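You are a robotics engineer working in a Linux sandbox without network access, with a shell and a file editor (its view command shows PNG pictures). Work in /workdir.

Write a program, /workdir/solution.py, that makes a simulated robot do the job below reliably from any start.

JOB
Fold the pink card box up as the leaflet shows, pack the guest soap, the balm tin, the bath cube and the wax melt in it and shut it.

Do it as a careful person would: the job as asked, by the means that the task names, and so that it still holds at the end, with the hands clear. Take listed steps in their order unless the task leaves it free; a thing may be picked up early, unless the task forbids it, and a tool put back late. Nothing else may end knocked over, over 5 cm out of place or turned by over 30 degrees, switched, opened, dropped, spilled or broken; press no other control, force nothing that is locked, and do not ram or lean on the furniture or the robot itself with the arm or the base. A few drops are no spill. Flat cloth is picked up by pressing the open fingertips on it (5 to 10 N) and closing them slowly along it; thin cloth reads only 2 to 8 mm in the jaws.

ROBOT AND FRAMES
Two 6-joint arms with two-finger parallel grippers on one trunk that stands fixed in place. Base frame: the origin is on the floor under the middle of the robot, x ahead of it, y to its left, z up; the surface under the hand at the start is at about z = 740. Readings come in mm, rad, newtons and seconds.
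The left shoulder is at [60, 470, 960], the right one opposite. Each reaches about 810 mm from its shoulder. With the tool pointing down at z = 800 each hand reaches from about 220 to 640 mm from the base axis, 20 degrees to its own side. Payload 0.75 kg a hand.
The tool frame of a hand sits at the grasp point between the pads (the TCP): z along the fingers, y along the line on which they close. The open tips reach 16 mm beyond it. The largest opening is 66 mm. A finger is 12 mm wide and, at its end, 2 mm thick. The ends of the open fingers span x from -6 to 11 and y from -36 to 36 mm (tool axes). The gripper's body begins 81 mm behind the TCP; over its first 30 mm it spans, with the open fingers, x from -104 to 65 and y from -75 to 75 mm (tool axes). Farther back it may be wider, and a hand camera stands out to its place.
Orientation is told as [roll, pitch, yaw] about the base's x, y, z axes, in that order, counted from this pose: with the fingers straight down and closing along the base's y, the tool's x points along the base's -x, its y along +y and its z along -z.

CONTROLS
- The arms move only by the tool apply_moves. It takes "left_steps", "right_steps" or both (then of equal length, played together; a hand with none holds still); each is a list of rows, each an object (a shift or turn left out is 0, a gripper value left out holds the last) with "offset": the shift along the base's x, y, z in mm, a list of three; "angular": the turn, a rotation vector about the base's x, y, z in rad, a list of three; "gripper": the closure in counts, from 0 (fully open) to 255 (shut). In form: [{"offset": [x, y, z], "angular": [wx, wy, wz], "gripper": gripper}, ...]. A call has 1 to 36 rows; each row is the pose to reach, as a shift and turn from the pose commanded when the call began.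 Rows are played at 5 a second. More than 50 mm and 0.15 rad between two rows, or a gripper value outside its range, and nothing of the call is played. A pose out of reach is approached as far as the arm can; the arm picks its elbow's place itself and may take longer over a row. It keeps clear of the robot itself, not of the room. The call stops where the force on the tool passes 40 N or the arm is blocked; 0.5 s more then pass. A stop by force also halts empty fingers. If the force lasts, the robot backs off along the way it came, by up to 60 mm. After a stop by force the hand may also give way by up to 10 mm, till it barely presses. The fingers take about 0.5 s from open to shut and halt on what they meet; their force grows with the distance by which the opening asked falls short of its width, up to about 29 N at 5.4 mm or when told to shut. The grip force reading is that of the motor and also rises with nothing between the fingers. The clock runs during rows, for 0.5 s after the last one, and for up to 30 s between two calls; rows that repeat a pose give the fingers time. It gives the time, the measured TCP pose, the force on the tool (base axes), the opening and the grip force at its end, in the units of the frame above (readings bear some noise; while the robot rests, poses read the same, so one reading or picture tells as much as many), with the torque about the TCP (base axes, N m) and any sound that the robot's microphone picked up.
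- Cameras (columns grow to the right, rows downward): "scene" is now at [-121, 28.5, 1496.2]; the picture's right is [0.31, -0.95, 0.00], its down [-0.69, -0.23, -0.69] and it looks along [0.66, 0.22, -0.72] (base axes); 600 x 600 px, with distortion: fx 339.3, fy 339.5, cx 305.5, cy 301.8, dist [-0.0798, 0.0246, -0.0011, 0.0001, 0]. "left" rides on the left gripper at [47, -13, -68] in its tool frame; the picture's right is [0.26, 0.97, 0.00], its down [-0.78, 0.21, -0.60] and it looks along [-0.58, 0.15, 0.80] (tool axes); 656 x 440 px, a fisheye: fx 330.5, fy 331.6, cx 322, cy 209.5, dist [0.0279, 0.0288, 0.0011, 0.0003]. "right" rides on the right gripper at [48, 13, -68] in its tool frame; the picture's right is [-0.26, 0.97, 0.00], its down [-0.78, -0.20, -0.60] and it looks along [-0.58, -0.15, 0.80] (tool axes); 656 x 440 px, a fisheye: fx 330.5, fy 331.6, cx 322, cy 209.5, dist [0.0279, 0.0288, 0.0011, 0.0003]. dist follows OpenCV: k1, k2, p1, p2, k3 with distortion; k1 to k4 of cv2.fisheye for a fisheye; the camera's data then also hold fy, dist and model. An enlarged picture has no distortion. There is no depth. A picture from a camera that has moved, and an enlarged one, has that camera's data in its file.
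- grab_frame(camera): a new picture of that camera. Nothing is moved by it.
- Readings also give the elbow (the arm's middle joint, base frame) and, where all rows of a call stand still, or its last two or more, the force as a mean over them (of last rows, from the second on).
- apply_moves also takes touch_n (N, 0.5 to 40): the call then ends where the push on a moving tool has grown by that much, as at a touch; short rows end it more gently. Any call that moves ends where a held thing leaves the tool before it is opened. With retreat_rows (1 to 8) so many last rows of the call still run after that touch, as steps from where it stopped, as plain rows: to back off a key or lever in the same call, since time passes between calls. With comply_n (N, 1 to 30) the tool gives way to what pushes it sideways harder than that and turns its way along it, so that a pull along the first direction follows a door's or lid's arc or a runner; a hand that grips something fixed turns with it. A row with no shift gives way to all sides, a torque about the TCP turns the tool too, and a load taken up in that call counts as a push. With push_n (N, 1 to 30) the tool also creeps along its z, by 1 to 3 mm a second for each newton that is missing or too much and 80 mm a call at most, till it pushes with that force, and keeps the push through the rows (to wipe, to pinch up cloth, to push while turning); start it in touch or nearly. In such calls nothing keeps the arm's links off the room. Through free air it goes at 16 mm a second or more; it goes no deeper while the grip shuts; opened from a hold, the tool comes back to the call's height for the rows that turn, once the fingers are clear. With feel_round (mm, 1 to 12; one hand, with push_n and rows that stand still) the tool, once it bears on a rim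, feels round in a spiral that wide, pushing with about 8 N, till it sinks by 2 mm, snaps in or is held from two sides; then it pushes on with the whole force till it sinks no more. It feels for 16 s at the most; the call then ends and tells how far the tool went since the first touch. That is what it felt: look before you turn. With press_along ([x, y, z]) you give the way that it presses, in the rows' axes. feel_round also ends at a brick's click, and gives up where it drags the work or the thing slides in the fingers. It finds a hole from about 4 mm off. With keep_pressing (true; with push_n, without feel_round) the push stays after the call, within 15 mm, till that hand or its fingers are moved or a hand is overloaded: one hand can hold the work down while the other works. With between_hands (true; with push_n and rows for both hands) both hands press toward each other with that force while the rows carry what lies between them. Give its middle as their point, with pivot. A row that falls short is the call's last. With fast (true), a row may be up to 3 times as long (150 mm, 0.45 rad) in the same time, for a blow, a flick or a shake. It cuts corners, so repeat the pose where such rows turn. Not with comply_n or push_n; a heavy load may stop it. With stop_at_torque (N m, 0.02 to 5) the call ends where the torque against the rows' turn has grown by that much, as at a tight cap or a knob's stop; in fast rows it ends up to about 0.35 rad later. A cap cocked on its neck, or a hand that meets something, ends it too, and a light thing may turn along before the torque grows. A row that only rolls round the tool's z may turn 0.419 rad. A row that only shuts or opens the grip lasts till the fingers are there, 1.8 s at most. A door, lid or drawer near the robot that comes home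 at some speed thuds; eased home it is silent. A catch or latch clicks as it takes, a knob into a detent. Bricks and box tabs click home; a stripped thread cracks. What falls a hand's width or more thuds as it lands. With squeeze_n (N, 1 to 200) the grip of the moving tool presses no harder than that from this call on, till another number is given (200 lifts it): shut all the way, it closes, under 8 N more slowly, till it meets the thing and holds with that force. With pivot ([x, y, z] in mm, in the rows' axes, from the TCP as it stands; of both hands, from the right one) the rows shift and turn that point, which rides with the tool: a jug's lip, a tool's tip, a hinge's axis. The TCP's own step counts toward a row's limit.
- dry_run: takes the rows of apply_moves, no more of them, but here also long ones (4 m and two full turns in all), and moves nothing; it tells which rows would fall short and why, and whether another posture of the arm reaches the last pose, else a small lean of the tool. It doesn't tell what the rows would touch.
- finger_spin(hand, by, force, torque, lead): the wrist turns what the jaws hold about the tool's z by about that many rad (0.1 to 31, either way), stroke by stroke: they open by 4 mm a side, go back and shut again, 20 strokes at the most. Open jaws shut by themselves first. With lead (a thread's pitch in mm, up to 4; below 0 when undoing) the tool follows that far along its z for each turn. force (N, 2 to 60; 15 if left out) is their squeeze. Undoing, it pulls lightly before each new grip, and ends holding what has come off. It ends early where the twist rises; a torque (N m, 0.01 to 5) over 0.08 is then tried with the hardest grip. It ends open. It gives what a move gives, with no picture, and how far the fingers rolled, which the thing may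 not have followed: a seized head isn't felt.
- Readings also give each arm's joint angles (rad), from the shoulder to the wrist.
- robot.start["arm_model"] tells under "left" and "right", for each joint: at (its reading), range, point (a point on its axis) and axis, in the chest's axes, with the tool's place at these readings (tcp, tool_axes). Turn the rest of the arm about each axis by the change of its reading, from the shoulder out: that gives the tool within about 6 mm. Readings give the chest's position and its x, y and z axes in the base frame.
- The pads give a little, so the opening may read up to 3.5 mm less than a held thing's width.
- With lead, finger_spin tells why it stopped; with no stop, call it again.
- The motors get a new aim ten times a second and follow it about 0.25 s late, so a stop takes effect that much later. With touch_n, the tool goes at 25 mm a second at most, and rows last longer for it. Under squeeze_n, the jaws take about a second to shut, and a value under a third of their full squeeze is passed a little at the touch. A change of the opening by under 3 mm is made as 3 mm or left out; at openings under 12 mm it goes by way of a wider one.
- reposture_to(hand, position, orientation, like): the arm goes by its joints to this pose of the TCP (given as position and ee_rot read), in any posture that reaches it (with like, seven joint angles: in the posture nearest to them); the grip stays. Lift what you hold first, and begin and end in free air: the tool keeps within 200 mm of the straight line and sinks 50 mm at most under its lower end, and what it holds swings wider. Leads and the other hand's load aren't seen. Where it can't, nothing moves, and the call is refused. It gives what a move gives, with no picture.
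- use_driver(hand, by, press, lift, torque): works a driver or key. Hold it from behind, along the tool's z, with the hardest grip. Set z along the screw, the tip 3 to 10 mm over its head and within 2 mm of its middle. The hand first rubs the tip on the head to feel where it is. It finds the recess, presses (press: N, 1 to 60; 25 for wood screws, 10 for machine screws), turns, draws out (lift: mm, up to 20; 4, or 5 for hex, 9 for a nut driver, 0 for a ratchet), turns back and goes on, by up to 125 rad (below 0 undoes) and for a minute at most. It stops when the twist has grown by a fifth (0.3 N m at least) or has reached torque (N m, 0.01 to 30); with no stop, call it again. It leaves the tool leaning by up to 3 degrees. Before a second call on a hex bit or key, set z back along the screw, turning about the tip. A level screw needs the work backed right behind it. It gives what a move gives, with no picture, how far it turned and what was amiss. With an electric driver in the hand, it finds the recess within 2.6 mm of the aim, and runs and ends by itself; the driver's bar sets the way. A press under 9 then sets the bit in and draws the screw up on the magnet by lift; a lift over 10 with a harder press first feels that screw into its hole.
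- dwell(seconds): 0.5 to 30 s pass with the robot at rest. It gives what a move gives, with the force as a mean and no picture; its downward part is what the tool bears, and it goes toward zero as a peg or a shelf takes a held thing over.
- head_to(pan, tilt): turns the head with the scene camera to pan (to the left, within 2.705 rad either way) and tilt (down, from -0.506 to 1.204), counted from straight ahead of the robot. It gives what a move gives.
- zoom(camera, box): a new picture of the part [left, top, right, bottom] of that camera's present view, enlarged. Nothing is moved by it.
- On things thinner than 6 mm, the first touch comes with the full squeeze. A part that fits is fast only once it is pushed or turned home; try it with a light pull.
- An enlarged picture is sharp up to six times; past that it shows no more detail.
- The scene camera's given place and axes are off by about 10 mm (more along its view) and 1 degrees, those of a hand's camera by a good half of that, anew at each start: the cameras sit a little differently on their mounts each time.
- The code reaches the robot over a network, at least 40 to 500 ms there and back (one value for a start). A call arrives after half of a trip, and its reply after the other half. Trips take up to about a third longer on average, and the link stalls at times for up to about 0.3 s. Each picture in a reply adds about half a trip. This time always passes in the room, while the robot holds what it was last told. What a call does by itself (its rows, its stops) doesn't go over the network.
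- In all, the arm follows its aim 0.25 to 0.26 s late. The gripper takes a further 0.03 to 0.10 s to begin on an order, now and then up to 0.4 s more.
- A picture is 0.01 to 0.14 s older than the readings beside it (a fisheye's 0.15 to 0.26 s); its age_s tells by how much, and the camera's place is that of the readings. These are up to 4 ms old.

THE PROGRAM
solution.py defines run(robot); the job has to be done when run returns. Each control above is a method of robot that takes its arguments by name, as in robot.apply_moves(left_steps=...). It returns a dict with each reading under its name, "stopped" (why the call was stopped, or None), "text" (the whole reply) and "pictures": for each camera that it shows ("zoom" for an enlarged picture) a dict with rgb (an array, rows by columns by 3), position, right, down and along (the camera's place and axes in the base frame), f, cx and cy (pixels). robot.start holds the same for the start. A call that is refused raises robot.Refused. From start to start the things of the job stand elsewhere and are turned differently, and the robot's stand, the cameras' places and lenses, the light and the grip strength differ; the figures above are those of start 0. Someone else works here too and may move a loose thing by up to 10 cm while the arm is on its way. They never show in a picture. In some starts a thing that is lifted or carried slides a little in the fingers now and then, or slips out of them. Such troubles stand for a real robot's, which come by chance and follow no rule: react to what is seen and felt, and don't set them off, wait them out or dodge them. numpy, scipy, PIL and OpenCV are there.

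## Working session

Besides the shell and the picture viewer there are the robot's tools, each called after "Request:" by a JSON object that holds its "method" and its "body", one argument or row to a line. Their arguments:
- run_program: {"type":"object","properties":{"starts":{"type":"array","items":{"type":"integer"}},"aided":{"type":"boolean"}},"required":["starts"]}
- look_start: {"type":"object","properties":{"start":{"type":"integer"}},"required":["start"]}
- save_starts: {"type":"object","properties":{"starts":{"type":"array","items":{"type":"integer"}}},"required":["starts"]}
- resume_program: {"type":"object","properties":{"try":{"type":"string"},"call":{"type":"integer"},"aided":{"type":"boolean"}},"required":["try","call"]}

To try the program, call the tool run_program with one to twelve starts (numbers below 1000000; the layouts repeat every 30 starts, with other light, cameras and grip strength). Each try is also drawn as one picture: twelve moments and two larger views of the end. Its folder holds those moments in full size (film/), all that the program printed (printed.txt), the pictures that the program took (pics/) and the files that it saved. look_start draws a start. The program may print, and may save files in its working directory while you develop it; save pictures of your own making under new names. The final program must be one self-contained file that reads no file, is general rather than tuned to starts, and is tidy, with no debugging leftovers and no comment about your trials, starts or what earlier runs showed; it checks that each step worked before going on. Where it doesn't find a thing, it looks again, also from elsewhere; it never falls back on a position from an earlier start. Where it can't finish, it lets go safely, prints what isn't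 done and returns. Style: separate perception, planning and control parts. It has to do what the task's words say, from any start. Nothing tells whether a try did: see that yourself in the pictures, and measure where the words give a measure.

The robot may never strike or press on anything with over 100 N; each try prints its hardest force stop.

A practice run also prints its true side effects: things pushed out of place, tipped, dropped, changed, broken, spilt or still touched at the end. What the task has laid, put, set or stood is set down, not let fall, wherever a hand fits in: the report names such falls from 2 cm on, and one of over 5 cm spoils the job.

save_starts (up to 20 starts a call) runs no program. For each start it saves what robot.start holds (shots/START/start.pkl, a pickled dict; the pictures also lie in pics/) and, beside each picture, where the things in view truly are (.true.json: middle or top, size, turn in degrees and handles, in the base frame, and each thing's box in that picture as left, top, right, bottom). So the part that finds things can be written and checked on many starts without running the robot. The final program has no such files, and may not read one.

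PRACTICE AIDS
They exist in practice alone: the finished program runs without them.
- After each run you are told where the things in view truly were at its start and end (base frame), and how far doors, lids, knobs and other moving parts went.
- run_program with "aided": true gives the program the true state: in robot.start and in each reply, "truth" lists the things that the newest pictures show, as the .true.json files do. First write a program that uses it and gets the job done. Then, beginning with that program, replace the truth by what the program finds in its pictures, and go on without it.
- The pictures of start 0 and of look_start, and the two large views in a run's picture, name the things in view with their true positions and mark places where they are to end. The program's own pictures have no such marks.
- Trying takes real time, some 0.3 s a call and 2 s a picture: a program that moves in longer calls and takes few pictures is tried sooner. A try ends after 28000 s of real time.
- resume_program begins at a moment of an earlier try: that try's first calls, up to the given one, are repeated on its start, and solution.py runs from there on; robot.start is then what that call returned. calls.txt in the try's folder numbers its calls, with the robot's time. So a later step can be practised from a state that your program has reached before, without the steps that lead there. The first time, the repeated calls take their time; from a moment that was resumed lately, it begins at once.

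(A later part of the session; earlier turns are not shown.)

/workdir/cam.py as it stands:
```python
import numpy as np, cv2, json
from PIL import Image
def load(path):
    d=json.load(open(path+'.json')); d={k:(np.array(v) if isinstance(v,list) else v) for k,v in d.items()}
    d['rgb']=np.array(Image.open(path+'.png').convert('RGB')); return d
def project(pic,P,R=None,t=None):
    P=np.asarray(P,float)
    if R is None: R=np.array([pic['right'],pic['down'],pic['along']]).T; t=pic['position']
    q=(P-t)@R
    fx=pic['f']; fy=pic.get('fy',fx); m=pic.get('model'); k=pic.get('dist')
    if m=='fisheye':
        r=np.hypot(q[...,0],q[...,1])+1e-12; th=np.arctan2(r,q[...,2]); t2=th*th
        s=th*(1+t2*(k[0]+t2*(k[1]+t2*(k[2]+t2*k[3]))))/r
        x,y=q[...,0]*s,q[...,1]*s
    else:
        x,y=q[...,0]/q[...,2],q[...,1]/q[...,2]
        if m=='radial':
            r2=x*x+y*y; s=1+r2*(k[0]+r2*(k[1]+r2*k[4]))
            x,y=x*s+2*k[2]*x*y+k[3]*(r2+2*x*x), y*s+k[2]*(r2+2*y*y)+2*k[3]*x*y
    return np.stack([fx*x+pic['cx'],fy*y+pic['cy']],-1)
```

```bash
cd /workdir && ls
```

```text
__pycache__
calib.py
calib2.py
calib3.py
cam.py
carton.py
clear.py
core.py
core_old.py
dev.py
ex1.py
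exp.py
fake.py
fr.py
fr2.py
hinge.py
job.py
l.sh
lib.py
mont.py
pics
plan.py
runs
sel.sh
shots
solution.py
start0
tmp
```

```bash
cd /workdir && cat core.py carton.py
```

```text
import numpy as np, cv2
UP=np.array([0.,0.,1.])
DOWNWARD=np.diag([-1.,1.,-1.])
HANDS=('left','right')
OPEN=66.
rad=np.radians
def unit(v):
    v=np.asarray(v,float); return v/np.linalg.norm(v)
def turn(v): return cv2.Rodrigues(np.asarray(v,float))[0]
def turn_vector(R):
    w=0.5*np.array([R[2,1]-R[1,2],R[0,2]-R[2,0],R[1,0]-R[0,1]]); s=np.linalg.norm(w)
    a=np.arctan2(s,0.5*(np.trace(R)-1))
    if a>3.0: return cv2.Rodrigues(R)[0].ravel()
    return w*(a/s) if s>1e-12 else w
def yaw_turn(a): return turn([0,0,a])
def cross(a,b): return np.array([a[1]*b[2]-a[2]*b[1],a[2]*b[0]-a[0]*b[2],a[0]*b[1]-a[1]*b[0]])
def tool(z,y):
    z=unit(z); y=np.asarray(y,float); y=unit(y-z*(y@z)); return np.array([cross(y,z),y,z]).T
def wrap(a): return (a+np.pi)%(2*np.pi)-np.pi
JOINTS=[0,1,3,4,5,6]
class Chain:
    def __init__(s,m,chest):
        s.at=np.array(m['at'])[JOINTS]; s.limits=np.array(m['range'])[JOINTS]
        s.points=np.array(m['point'])[JOINTS]+chest; s.axes=np.array([unit(a) for a in np.array(m['axis'])[JOINTS]])
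        s.tcp=np.array(m['tcp'])+chest; U,_,V=np.linalg.svd(np.array(m['tool_axes']).T); s.R=U@V
        tcp,_,P,A=s.forward(np.zeros(6)); s.sign=np.sign(A.sum(1))
        s.shoulder=P[1]; s.upper=np.linalg.norm(P[2]-P[1]); s.crook=np.arctan2(P[2,0]-P[1,0],P[2,2]-P[1,2])
        s.fore=np.linalg.norm(P[4]-P[2]); s.hand=np.linalg.norm(tcp-P[4])
    def forward(s,q):
        R=np.eye(3); t=np.zeros(3); P=np.empty((6,3)); A=np.empty((6,3))
        for i in range(6):
            P[i]=R@s.points[i]+t; A[i]=R@s.axes[i]
            R=R@turn(s.axes[i]*(q[i]-s.at[i])); t=P[i]-R@s.points[i]
        return R@s.tcp+t,R@s.R,P,A
    def inverse(s,p,R):
        """Joint angles with the elbow up and the wrist bent down, and the room (rad) left to the nearest limit."""
        w=p-s.hand*R[:,2]-s.shoulder; d=np.linalg.norm(w)
        c=(d*d-s.upper**2-s.fore**2)/(2*s.upper*s.fore); bend=np.arccos(np.clip(c,-1,1))
        rise=np.arctan2(np.hypot(w[0],w[1]),w[2])-np.arctan2(s.fore*np.sin(bend),s.upper+s.fore*np.cos(bend))
        q=np.array([np.arctan2(w[1],w[0]),rise-s.crook,bend+s.crook,0,0,0])
        M=turn([0,-q[1]-q[2],0])@yaw_turn(-q[0])@R
        q[3:]=np.arctan2(M[1,2],M[0,2]),np.arccos(np.clip(M[2,2],-1,1)),np.arctan2(M[2,1],-M[2,0])
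        q*=s.sign
        room=min((q-s.limits[:,0]).min(),(s.limits[:,1]-q).min(),q[4]-0.15,bend-0.15 if c<1 else 1-c-0.15)
        return q,room
    def gravity(s,q):
        p,R,P,A=s.forward(q)
        parts=[(1,0.8,P[1]+(P[2]-P[1])*0.69),(2,0.32,P[2]+(P[4]-P[2])*0.35),(3,0.41,P[2]+(P[4]-P[2])*0.84),(5,0.715,P[4]+R[:,2]*96-R[:,0]*10)]
        return np.array([-9.81e-3*sum(m*cross(A[i],c-P[i])[2] for j,m,c in parts if j>=i) for i in range(6)])
BASE_PIVOT=np.array([400.,0,800])
LAG=np.array([4,10.6,7.6,1.2,1.4,4.8])*1e-3
SAG=np.array([0,2.6,2.7,15,11,0])*1e-3
STIFFNESS=np.array([250,265,227,60,120,20.])
class Unreachable(Exception): pass
class Arm:
    """calib: 0-5 joint offsets (0.01 rad), 6-11 camera mount, 12-17 base"""
    def __init__(s,name,start):
        s.name=name; s.chain=Chain(start['arm_model'][name],np.array([0,0,960.]))
        s.calib=np.zeros(18); s.update(start)
        s.aim=s.q.copy(); s.way=np.zeros(6); s.trust=0
        s.sent=(s.read[0]+[0,0,8],DOWNWARD); s.opening=OPEN
    def update(s,r):
        rpy=r[s.name+'_ee_rot']; R=turn([0,0,rpy[2]])@turn([0,rpy[1],0])@turn([rpy[0],0,0])@DOWNWARD
        s.read=(np.array(r[s.name+'_position']),R); s.q=np.array(r[s.name+'_joint angles'])[JOINTS]
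        q,room=s.chain.inverse(*s.read)
        if np.abs(q-s.q).max()<0.01: s.q=q
        s.force=np.array(r[s.name+'_contact_force']); s.width=r[s.name+'_width']
    def true_pose(s,q=None,c=None):
        c=s.calib if c is None else c
        p,R=s.chain.forward((s.q if q is None else q)+c[:6]*.01)[:2]; B=turn(c[12:15]*.01)
        return B@(p-BASE_PIVOT)+BASE_PIVOT+c[15:18],B@R
    def joints_for(s,p,R):
        c=s.calib; B=turn(c[12:15]*.01)
        q,room=s.chain.inverse(B.T@(p-c[15:18]-BASE_PIVOT)+BASE_PIVOT,B.T@R)
        q=q-c[:6]*.01
        return q,min(room,q[4]-0.15,q[2]-s.chain.crook-0.15,*(s.chain.limits[:,1]-q),*(q-s.chain.limits[:,0]))
    def command_for(s,q,force=None):
        s.way=np.clip(s.way+(q-s.aim)/0.002,-1,1); s.aim=q
        q1=q+LAG*s.way-SAG*s.chain.gravity(q)
        if force is not None:
            p,R,P,A=s.chain.forward(q); q1=q1+np.cross(A,p+16*R[:,2]-P)@force*1e-3/STIFFNESS
        return s.chain.forward(q1)[:2]
    def force_to_close_in(s):
        """The added force at the fingertips that would take up the present lag."""
        p,R,P,A=s.chain.forward(s.aim); levers=np.cross(A,p+16*R[:,2]-P)
        return np.linalg.solve(levers.T@(levers*1e-3/STIFFNESS[:,None]),levers.T@(s.aim-s.q))
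    def learn(s):
        p,R=s.chain.forward(s.aim)[:2]; p1,R1=s.chain.forward(s.q)[:2]; s.trust+=1; gain=max(1/s.trust,0.15)
        s.sent=(s.sent[0]+gain*(p1-p),turn(gain*turn_vector(R1@R.T))@s.sent[1])
    def camera(s,pic,q,c=None):
        c=s.calib if c is None else c
        p0,R0=s.chain.forward(q)[:2]; p,R=s.true_pose(q,c)
        axes=np.array([pic['right'],pic['down'],pic['along']]).T
        return R@turn(c[6:9]*.01)@R0.T@axes, p+R@(R0.T@(pic['position']-p0)+c[9:12])
_log=None
def log(*a):
    global _log
    if _log is None: _log=open('log.txt','w'); np.set_printoptions(suppress=True,precision=1,linewidth=200)
    print(*a,file=_log,flush=True)
def between(a,b,t): return a[0]+(b[0]-a[0])*t,turn(turn_vector(b[1]@a[1].T)*t)@a[1]
def steps(a,b,shift,angle): return max(1,int(np.ceil(max(np.linalg.norm(b[0]-a[0])/shift,np.linalg.norm(turn_vector(b[1]@a[1].T))/angle))))
class Motion:
    def __init__(s,robot):
        s.robot=robot; s.arms={h:Arm(h,robot.start) for h in HANDS}; s.reply=robot.start
    def goal(s,h):
        a=s.arms[h]; return (*a.true_pose(a.aim),a.opening)
    def joints(s,h,pose):
        q,room=s.arms[h].joints_for(np.asarray(pose[0],float),pose[1])
        if room<0.1: log('  !! room',h,round(room,2),q*57.3)
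        if room<0: raise Unreachable(h)
        return q
    def go(s,**goals):
        """free air, by the joints"""
        ends={h:s.joints(h,g) for h,g in goals.items()}
        n=int(max(np.abs((ends[h]-s.arms[h].aim)/[.08,.08,.1,.14,.14,.14]).max() for h in ends))+2
        track={h:[(s.arms[h].aim+(ends[h]-s.arms[h].aim)*t,goals[h][2] if len(goals[h])>2 else None) for t in [*np.linspace(0,1,n+1)[1:],1]] for h in ends}
        ok=s.play(track,{})
        if ok:
            for h in ends: s.arms[h].learn()
        return ok
    def move(s,step=30,turn_step=0.12,hold=0,force={},**kw):
        paths={h:kw.pop(h) for h in HANDS if h in kw}
        track={h:[] for h in paths}; prev={h:s.goal(h) for h in paths}
        for i in range(max(len(p) for p in paths.values())):
            W={h:paths[h][min(i,len(paths[h])-1)] for h in paths}
            k=max(steps(prev[h],W[h],step,turn_step) for h in paths)
            for h in paths:
                track[h]+=[(s.joints(h,between(prev[h],W[h],j/k)),prev[h][2]+(W[h][2]-prev[h][2])*j/k) for j in range(1,k+1)]; prev[h]=W[h]
        return s.play({h:t+t[-1:]*hold for h,t in track.items()},force,**kw)
    def lag(s,hand): return np.linalg.norm(s.arms[hand].true_pose()[0]-s.goal(hand)[0])
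    def follow(s,hand,path,loads,most,near=2.5,watch=None):
        """Pose by pose against the loads, pushing as much harder as the arm lags; False where it falls behind."""
        extra=np.zeros(3)
        for pose,load in zip(path,loads):
            for _ in range(4):
                force=load+extra; force=force*min(1,most/max(np.linalg.norm(force),1e-9))
                if not s.move(**{hand:[pose]},force={hand:force},step=15): return False
                if watch: watch(force)
                extra=force-load+0.7*s.arms[hand].force_to_close_in()
                if s.lag(hand)<near: break
            if s.lag(hand)>3*near: return False
        return True
    def play(s,track,force,**kw):
        full={h:[] for h in track}; prev={h:s.arms[h].sent for h in track}
        for i in range(len(next(iter(track.values())))):
            W={h:s.arms[h].command_for(track[h][i][0],force.get(h)) for h in track}
            k=max(steps(prev[h],W[h],49,0.148) for h in track)
            for h in track:
                full[h]+=[(*between(prev[h],W[h],j/k),track[h][i][1]) for j in range(1,k+1)]; prev[h]=W[h]
        for i in range(0,len(next(iter(full.values()))),36):
            args={}
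            for h in full:
                a=s.arms[h]; args[h+'_steps']=[]
                for p,R,g in full[h][i:i+36]:
                    row={'offset':(p-a.sent[0]).tolist(),'angular':turn_vector(R@a.sent[1].T).tolist()}
                    if g is not None: a.opening=g; row['gripper']=int(round(255*(1-g/OPEN)))
                    args[h+'_steps'].append(row)
                a.sent=(p,R)
            s.note(s.robot.apply_moves(**args,**kw))
            short='out of reach' in s.reply['text']
            if s.reply['stopped'] or short:
                log('  !! STOPPED',s.reply['stopped'])
                for h in full:
                    a=s.arms[h]; a.aim=a.q.copy(); a.trust=0
                    a.sent=a.command_for(a.q) if short else a.read
                return False
        return True
    def note(s,r):
        s.reply=r
        for a in s.arms.values(): a.update(r)
        for l in r['text'].split('\n'):
            if not l.startswith(('left_','right_','time_s','chest','head pan','stops so far')) and 'joints allow' not in l: log('  text:',l[:300])
from core import *
TABLE=740.0
HALF_CARD=1.4
def mirrored(points): return [(-x,y) for x,y in points[::-1]]
def symmetric(points): return points+mirrored(points)
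# name: parent, a point of the crease, the way out from the crease, outline (all in the flat blank)
PANELS={'base':(None,None,None,symmetric([(96.5,-81.5),(96.5,81.5)])),
 'front wall':('base',(0,81.5),(0,1),symmetric([(97.5,81.5),(97.5,132.5)])),
 'wall top':('front wall',(0,132.5),(0,1),symmetric([(94,132.5),(93.7,139.5)])),
 'inner wall':('wall top',(0,139.5),(0,1),symmetric([(93.7,139.5),(92,188.3),(71,188.3),(69,191.2),(37,191.2),(35,188.3)])),
 'back wall':('base',(0,-81.5),(0,-1),symmetric([(96.5,-132.6),(96.5,-81.5)])),
 'lid':('back wall',(0,-132.6),(0,-1),symmetric([(92,-285.7),(92,-132.6)])),
 'flap':('lid',(0,-285.7),(0,-1),symmetric([(76.5,-327.6),(87,-285.7)]))}
for name,sign,flip in (('far',1,list),('near',-1,mirrored)):
    PANELS[name+' side']=('base',(96.5*sign,0),(sign,0),flip([(96.5,-78.2),(147.7,-78.2),(147.7,78.2),(96.5,78.2)]))
    PANELS[name+' front ear']=(name+' side',(123*sign,78.2),(0,1),flip([(99.5,78.2),(146,78.2),(146,118.5),(136.5,138),(99.5,138)]))
    PANELS[name+' back ear']=(name+' side',(123*sign,-78.2),(0,-1),flip([(99.5,-136),(136,-136),(146,-116),(146,-78.2),(99.5,-78.2)]))
    PANELS[name+' wing']=('lid',(92*sign,-224),(sign,0),flip([(92,-278),(135.5,-262),(135.5,-186),(123,-163),(112,-149),(102,-141.5),(92,-139)]))
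class Carton:
    """Pose of the base and the angle of each crease."""
    def __init__(s,centre,axes,angles=None):
        s.centre=np.array(centre,float); s.axes=axes; s.angles=dict.fromkeys(list(PANELS)[1:],0.0); s.angles.update(angles or {})
    def changed(s,**kw):
        return Carton(kw.get('centre',s.centre),kw.get('axes',s.axes),{**s.angles,**kw.get('angles',{})})
    def frame(s,name):
        parent,point,out,_=PANELS[name]
        if parent is None: return s.axes,s.centre
        R,t=s.frame(parent); point=np.array([*point,0.]); fold=turn(np.array([out[1],-out[0],0])*s.angles[name])
        return R@fold,t+R@(point-fold@point)
    def at(s,name,points):
        R,t=s.frame(name); return np.asarray(points,float)@R.T+t
    def crease(s,name):
        """origin and axes (out, along, up) of a crease in its parent panel"""
        parent,point,out,_=PANELS[name]; R,t=s.frame(parent)
        return R@[*point,0]+t,R@np.array([[out[0],out[1],0],[-out[1],out[0],0],[0,0,1]],float).T
    def tilted(s,angle):
        """With the front lifted and the lid's crease left on the table."""
        R=turn(s.axes[:,0]*angle); pivot=s.at('base',[*PANELS['lid'][1],0])
        return s.changed(centre=pivot+R@(s.centre-pivot),axes=R@s.axes)
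    def yaw(s): return np.arctan2(s.axes[1,0]-s.axes[0,1],s.axes[0,0]+s.axes[1,1])
def flat_carton(x,y,yaw,**angles): return Carton([x,y,TABLE+HALF_CARD],yaw_turn(yaw),{k.replace('_',' '):np.radians(v) for k,v in angles.items()})
```

```bash
cd /workdir && cat plan.py dev.py
```

```text
from carton import *
from scipy.spatial import cKDTree
TIP=16.0
PAD_MIDDLE=2.0
WIDTH={'side':51.2,'wing':43.5,'flap':41.9,'wall':48.8}
FRONT={'front wall':0.3,'wall top':0.35,'inner wall':0.35}
PLATE_X,PLATE_Z=176.0,843.0
def box_points(x,y,z,gap=14):
    grid=np.stack(np.meshgrid(*[np.linspace(a,b,int((b-a)/gap)+2) for a,b in (x,y,z)],indexing='ij'),-1)
    shell=np.ones(grid.shape[:3],bool); shell[1:-1,1:-1,1:-1]=False
    return grid[shell]
BODY=np.vstack([box_points(*b) for b in (((-22,20),(-77,77),(-102,-77)),((-43,12),(-22,22),(-150,-90)),((-120,-62),(-25,25),(-145,-98)),((38,65),(-15,15),(-97,-60)),((-43,25),(-36,36),(-215,-145)))])
FINGER=np.array([(x,y,TIP-66*t) for t in np.linspace(0,1.35,12) for x in np.linspace(-5-25*min(t,1),7+20*min(t,1),3) for y in (6.5*min(t,1),2+25*min(t,1))])
def hand_points(pose,skip=0):
    p,R,opening=pose; finger=FINGER[FINGER[:,2]<=TIP-skip]+[0,opening/2,0]
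    return np.vstack([finger,finger*[1,-1,1],BODY])@R.T+p
def panel_points(carton,names,gap=7):
    points=[]
    for name in names:
        outline=np.array(PANELS[name][3],np.float32); low,high=outline.min(0),outline.max(0)
        xs,ys=(np.linspace(a,b,int((b-a)/gap)+2) for a,b in zip(low,high))
        points.append(carton.at(name,[(x,y,0) for x in xs for y in ys if cv2.pointPolygonTest(outline,(float(x),float(y)),True)>-0.1]))
    return np.vstack(points)
def swept(stroke): return np.vstack([hand_points(pose) for pose in stroke])
def leaning(lean,azimuth,yaw):
    """Tool axes with the wrist leaning toward the azimuth."""
    return turn(lean*np.array([-np.sin(azimuth),np.cos(azimuth),0]))@yaw_turn(yaw)@DOWNWARD
def fingertip_at(point,R,opening=0,finger=0):
    return point-R@[PAD_MIDDLE,finger*opening/2,TIP],R,opening
def touching(point,R,normal=UP):
    """The shut fingertips rest on a surface at this point."""
    corner=min(([x,y,TIP] for x in (-6,10) for y in (-2,2)),key=lambda c:R@c@normal)
    p=point-R@[PAD_MIDDLE,0,TIP]
    return p+normal*((point-p-R@corner)@normal),R,0
def shifted(pose,by,opening=None): return pose[0]+by,pose[1],pose[2] if opening is None else opening
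def carried(pose,old,new):
    """The pose that goes along with a carton that is moved."""
    R=new.axes@old.axes.T
    return new.centre+R@(pose[0]-old.centre),R@pose[1],pose[2]
class Planner:
    def __init__(s,arms): s.arms=arms; s.fixed=np.zeros((0,3))
    def margin(s,hand,stroke,tree,floor=-np.inf):
        arm=s.arms[hand]; joints=[arm.joints_for(*pose[:2]) for pose in stroke]
        worst=min(30,150*min(room for _,room in joints))
        if len(stroke)>1 and np.abs(np.diff([q for q,_ in joints],axis=0)).max()>2: return -100
        for pose in stroke:
            if worst<=floor: break
            P=hand_points(pose,skip=20)
            plate=np.maximum(P[:,0]-PLATE_X,P[:,2]-PLATE_Z)
            worst=min(worst,plate.min()+5,2.5*(P[-len(BODY):,2].min()-TABLE-3))
            if tree: worst=min(worst,1.5*(tree.query(P,distance_upper_bound=40)[0].min()-4))
        return worst
    def best(s,hand,options,make,avoid=(),cost=lambda *o:0):
        """The option whose stroke keeps farthest from joint limits and obstacles."""
        points=np.vstack([s.fixed,*avoid]); tree=cKDTree(points) if len(points) else None
        top,chosen=-np.inf,None
        for option in sorted(options,key=lambda o:cost(*o)):
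            price=cost(*option); score=s.margin(hand,make(*option),tree,top+price)-price
            if score>top: top,chosen=score,option
        log('  plan',hand,np.round(chosen,2).tolist(),'margin %.0f'%(top+cost(*chosen)))
        return chosen
    def press(s,hand,spots,avoid=(),also=lambda pose:[]):
        """A pose for the shut fingertips on one of the spots."""
        side=np.pi/2*(1 if hand=='left' else -1)
        options=[(i,rad(lean),side+rad(off),rad(roll)) for i in range(len(spots)) for lean in (0,20,30,38) for off in ((0,) if lean==0 else (-60,-30,0,30,60)) for roll in (0,90,180,270)]
        pose=lambda i,lean,azimuth,roll:touching(spots[i],leaning(lean,azimuth,azimuth+roll))
        return pose(*s.best(hand,options,lambda *o:[pose(*o),shifted(pose(*o),70*UP),*also(pose(*o))],avoid,lambda i,lean,*_:2*i+5*lean))
FINGER_EDGES=np.array([(x,y,TIP-66*t) for t in np.linspace(0,.9,41) for x in (-5-25*t,7+20*t) for y in (6.5*t,2+25*t)])
def finger_points(pose,finger): return (FINGER_EDGES+[0,pose[2]/2,0])*[1,finger,1]@pose[1].T+pose[0]
def gap(carton,name,points,beyond=0):
    """How far the points stay off the panel's outer face."""
    R,t=carton.frame(name); local=(points-t)@R; outline=np.array(PANELS[name][3])
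    over=((local[:,:2]>=outline.min(0)-beyond)&(local[:,:2]<=outline.max(0)+beyond)).all(1)
    return -HALF_CARD-local[over,2].max() if over.any() else np.inf
def on_panel(name,out,along=0):
    """A place on a panel, measured from its crease."""
    _,point,way,_=PANELS[name]
    return [point[0]+out*way[0]-along*way[1],point[1]+out*way[1]+along*way[0],0]
def pushing(carton,name,place,R,opening=0,finger=0,off=0):
    """A finger (both, if 0) bears on the panel's outer face."""
    pose=fingertip_at(carton.at(name,place),R,opening,finger)
    points=np.vstack([finger_points(pose,f) for f in ([finger] if finger else [-1,1])])
    return shifted(pose,(gap(carton,name,points)-off)*carton.frame(name)[0][:,2])
def rolling(carton,name,place,R,finger,backing,slack,off=0,beyond=0,least=0):
    """One finger pushes a panel while the other backs the panel that it hangs on."""
    pose=pushing(carton,name,place,R,OPEN,finger,off); closing=finger*R[:,1]
    facing=max(0.3,closing@carton.frame(backing)[0][:,2])
    spare=np.clip((gap(carton,backing,finger_points(pose,-finger),beyond)-slack)/facing,0,OPEN-least)
    return shifted(pose,closing*spare/2,OPEN-spare)
class Fork:
    """The jaws take a panel by its faces and turn it."""
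    def __init__(s,name,along,start,lean,flip,depth=32):
        s.name,s.along,s.start,s.lean,s.flip,s.depth=name,along,start,lean,flip,depth
        s.width=WIDTH[name.split()[-1]]; s.creases=FRONT if name=='inner wall' else {name:1}
    def bent(s,carton,angle): return carton.changed(angles={k:share*angle for k,share in s.creases.items()})
    def axes(s,carton):
        way=PANELS[s.name][2]; R=carton.frame(s.name)[0]
        return R@[*way,0],R@[-way[1],way[0],0],R[:,2]
    def edge(s,carton): return carton.at(s.name,on_panel(s.name,s.width,s.along))
    def pose(s,carton,angle=None,opening=0,across=0):
        bent=carton if angle is None else s.bent(carton,angle); out,along,normal=s.axes(bent)
        R=tool(-np.cos(s.lean)*out-np.sin(s.lean)*along,s.flip*normal)
        return fingertip_at(s.edge(bent)-s.depth*out+across*normal+UP,R,opening)
    def approach(s,carton,level):
        """With open jaws, till the lower finger lies under the panel's lifted edge."""
        bent=s.bent(level,s.start); slope=s.axes(bent)[0]
        pose=shifted(s.pose(level,s.start,OPEN,across=OPEN/2-2),s.edge(carton)-s.edge(bent)-UP)
        pose=shifted(pose,max(0,TABLE+1.5-hand_points(pose)[:2*len(FINGER),2].min())/slope[2]*slope)
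        out=(s.depth*np.cos(s.start)+10)*unit(slope*[1,1,0])
        return [shifted(pose,out+40*UP),shifted(pose,out),pose]
    def arc(s,carton,first,last,step=12):
        return [s.pose(carton,a) for a in np.linspace(first,last,int(abs(last-first)/rad(step))+2)]
def through(keys,step):
    keys=np.array(keys,float)
    return [a+(b-a)*t for a,b in zip(keys,keys[1:]) for t in np.linspace(0,1,int(np.abs(b-a).max()/step)+2)[1:]]
def front_at(carton,degrees): return carton.changed(angles=dict(zip(FRONT,rad(degrees[:3]))))
def ear_stroke(carton,name,last,lean,flip):
    """The inner finger swings the ear round; from where it points inward, the outer one backs the side."""
    side=PANELS[name][0]; sign=PANELS[side][2][0]; end=PANELS[name][2][1]
    R=tool(carton.axes@[0,-end*np.sin(lean),-np.cos(lean)],flip*carton.axes[:,0]); finger=-sign*flip
    place=[sign*128,end*(78.2+34),0]; first=carton.angles[name]; rest=carton.angles[side]
    def pose(angle,off=0):
        late=np.interp(angle,[rad(95),rad(130)],[0,1]); bent=carton.changed(angles={name:angle,side:rest+late*max(0,rad(85)-rest)})
        return rolling(bent,name,place,R,finger,side,10*(1-late),off,80,14 if angle<rad(90) else 0)
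    return [pose(first,9)]+[pose(a) for a in np.linspace(first,last,int((last-first)/rad(11))+2)]
def front_stroke(carton,along,flip):
    """The inner finger curls the front over the ears, the outer one stands the wall up, and both pinch it home."""
    now=np.degrees([carton.angles[k] for k in FRONT])
    keys=np.array([(*now,42,60),(58,16,48,48,22),(64,20,68,50,3),(66,28,88,34,0),(68,45,98,18,0),(78,62,98,6,0),(88,78,94,-3,0),(90,90,90,-5,0)])
    def pose(state,off=0):
        bent=front_at(carton,state); tilt=rad(state[3])
        R=tool(carton.axes@[0,-np.sin(tilt),-np.cos(tilt)],flip*carton.axes[:,1])
        pose=rolling(bent,'inner wall',on_panel('inner wall',37,along),R,-flip,'front wall',state[4],off,np.interp(state[4],[0,10],[4,150]))
        return pose
    states=[a+(b-a)*t for a,b in zip(keys,keys[1:]) for t in (1/3,2/3,1)]
    loads=[np.interp(state[1]+state[2],[keys[0,1]+keys[0,2],93],[0,12])*front_at(carton,state).frame('inner wall')[0][:,2] for state in states]
    return [pose(keys[0],10)]+[pose(state) for state in states],loads
# dev only: call counting, checkpoints, truth-based eyes
import pickle,os,glob
from plan import *
from cam import project
NAMES={'right side':'near side','left side':'far side','right front ear':'near front ear','left front ear':'far front ear','right back ear':'near back ear','left back ear':'far back ear','right lid wing':'near wing','left lid wing':'far wing','lid flap':'flap'}
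PIVOT={'near wing':(-92.1,-209.3),'far wing':(92.1,-209.3)}
class Counted:
    def __init__(s,robot,n=0): s.robot=robot; s.n=n; s.start=robot.start; s.Refused=robot.Refused
    def __getattr__(s,k):
        f=getattr(s.robot,k)
        def g(**kw): s.n+=1; return f(**kw)
        return g
def from_truth(truth,old):
    ang=dict(old.angles); P=[];Q=[]
    T={NAMES.get(t['name'][14:],t['name'][14:]):t for t in truth if t['name'].startswith('pink card box')}
    for k,t in T.items():
        if 'now' in t: ang[k]=rad(t['now'])
    c=Carton([0,0,0],np.eye(3),ang)
    for k,t in T.items():
        if k=='': P.append([0,0,0]); Q.append(t['centre'])
        elif 'pivot' in t and (PANELS[k][0]=='base' or PANELS[k][0] in T): P.append(c.at(PANELS[k][0],[*PIVOT.get(k,PANELS[k][1]),0])); Q.append(t['pivot'])
    if len(P)<4: return old.changed(angles=ang)
    P=np.array(P,float);Q=np.array(Q,float); U,_,V=np.linalg.svd((Q-Q.mean(0)).T@(P-P.mean(0))); R=U@np.diag([1,1,np.linalg.det(U@V)])@V
    t=Q.mean(0)-R@P.mean(0)
    if t[2]<741.9 and R[2,2]>.9999: t[2]=741.4; R=yaw_turn(Carton(t,R).yaw())
    return Carton(t,R,ang)
def show(c,old=None):
    return f"({c.centre[0]:.0f},{c.centre[1]:.0f},{c.centre[2]-741.4:.0f}) th{np.degrees(c.yaw()):.1f} tilt({np.degrees(c.axes[2,0]):.0f},{np.degrees(c.axes[2,1]):.0f}) "+' '.join(f"{''.join(w[0] for w in k.split()) if ' ' in k else k}={np.degrees(v):.0f}" for k,v in c.angles.items() if (abs(v)>.015 if old is None else abs(v-old.angles[k])>.012))
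class TruthEyes:
    def __init__(s,robot): s.scene={k:v for k,v in robot.start['pictures']['scene'].items() if k!='rgb'}
    def look(s,robot,old):
        u,v=project(s.scene,old.at('base',[0,-60,20])); r=robot.zoom(camera='scene',box=[int(u-125),int(v-125),int(u+125),int(v+125)])
        if 'truth' not in r: return old
        s.truth=r['truth']; c=from_truth(r['truth'],old); log('   ',robot.n,show(c,getattr(s,'last',None))); s.last=c; return c
```

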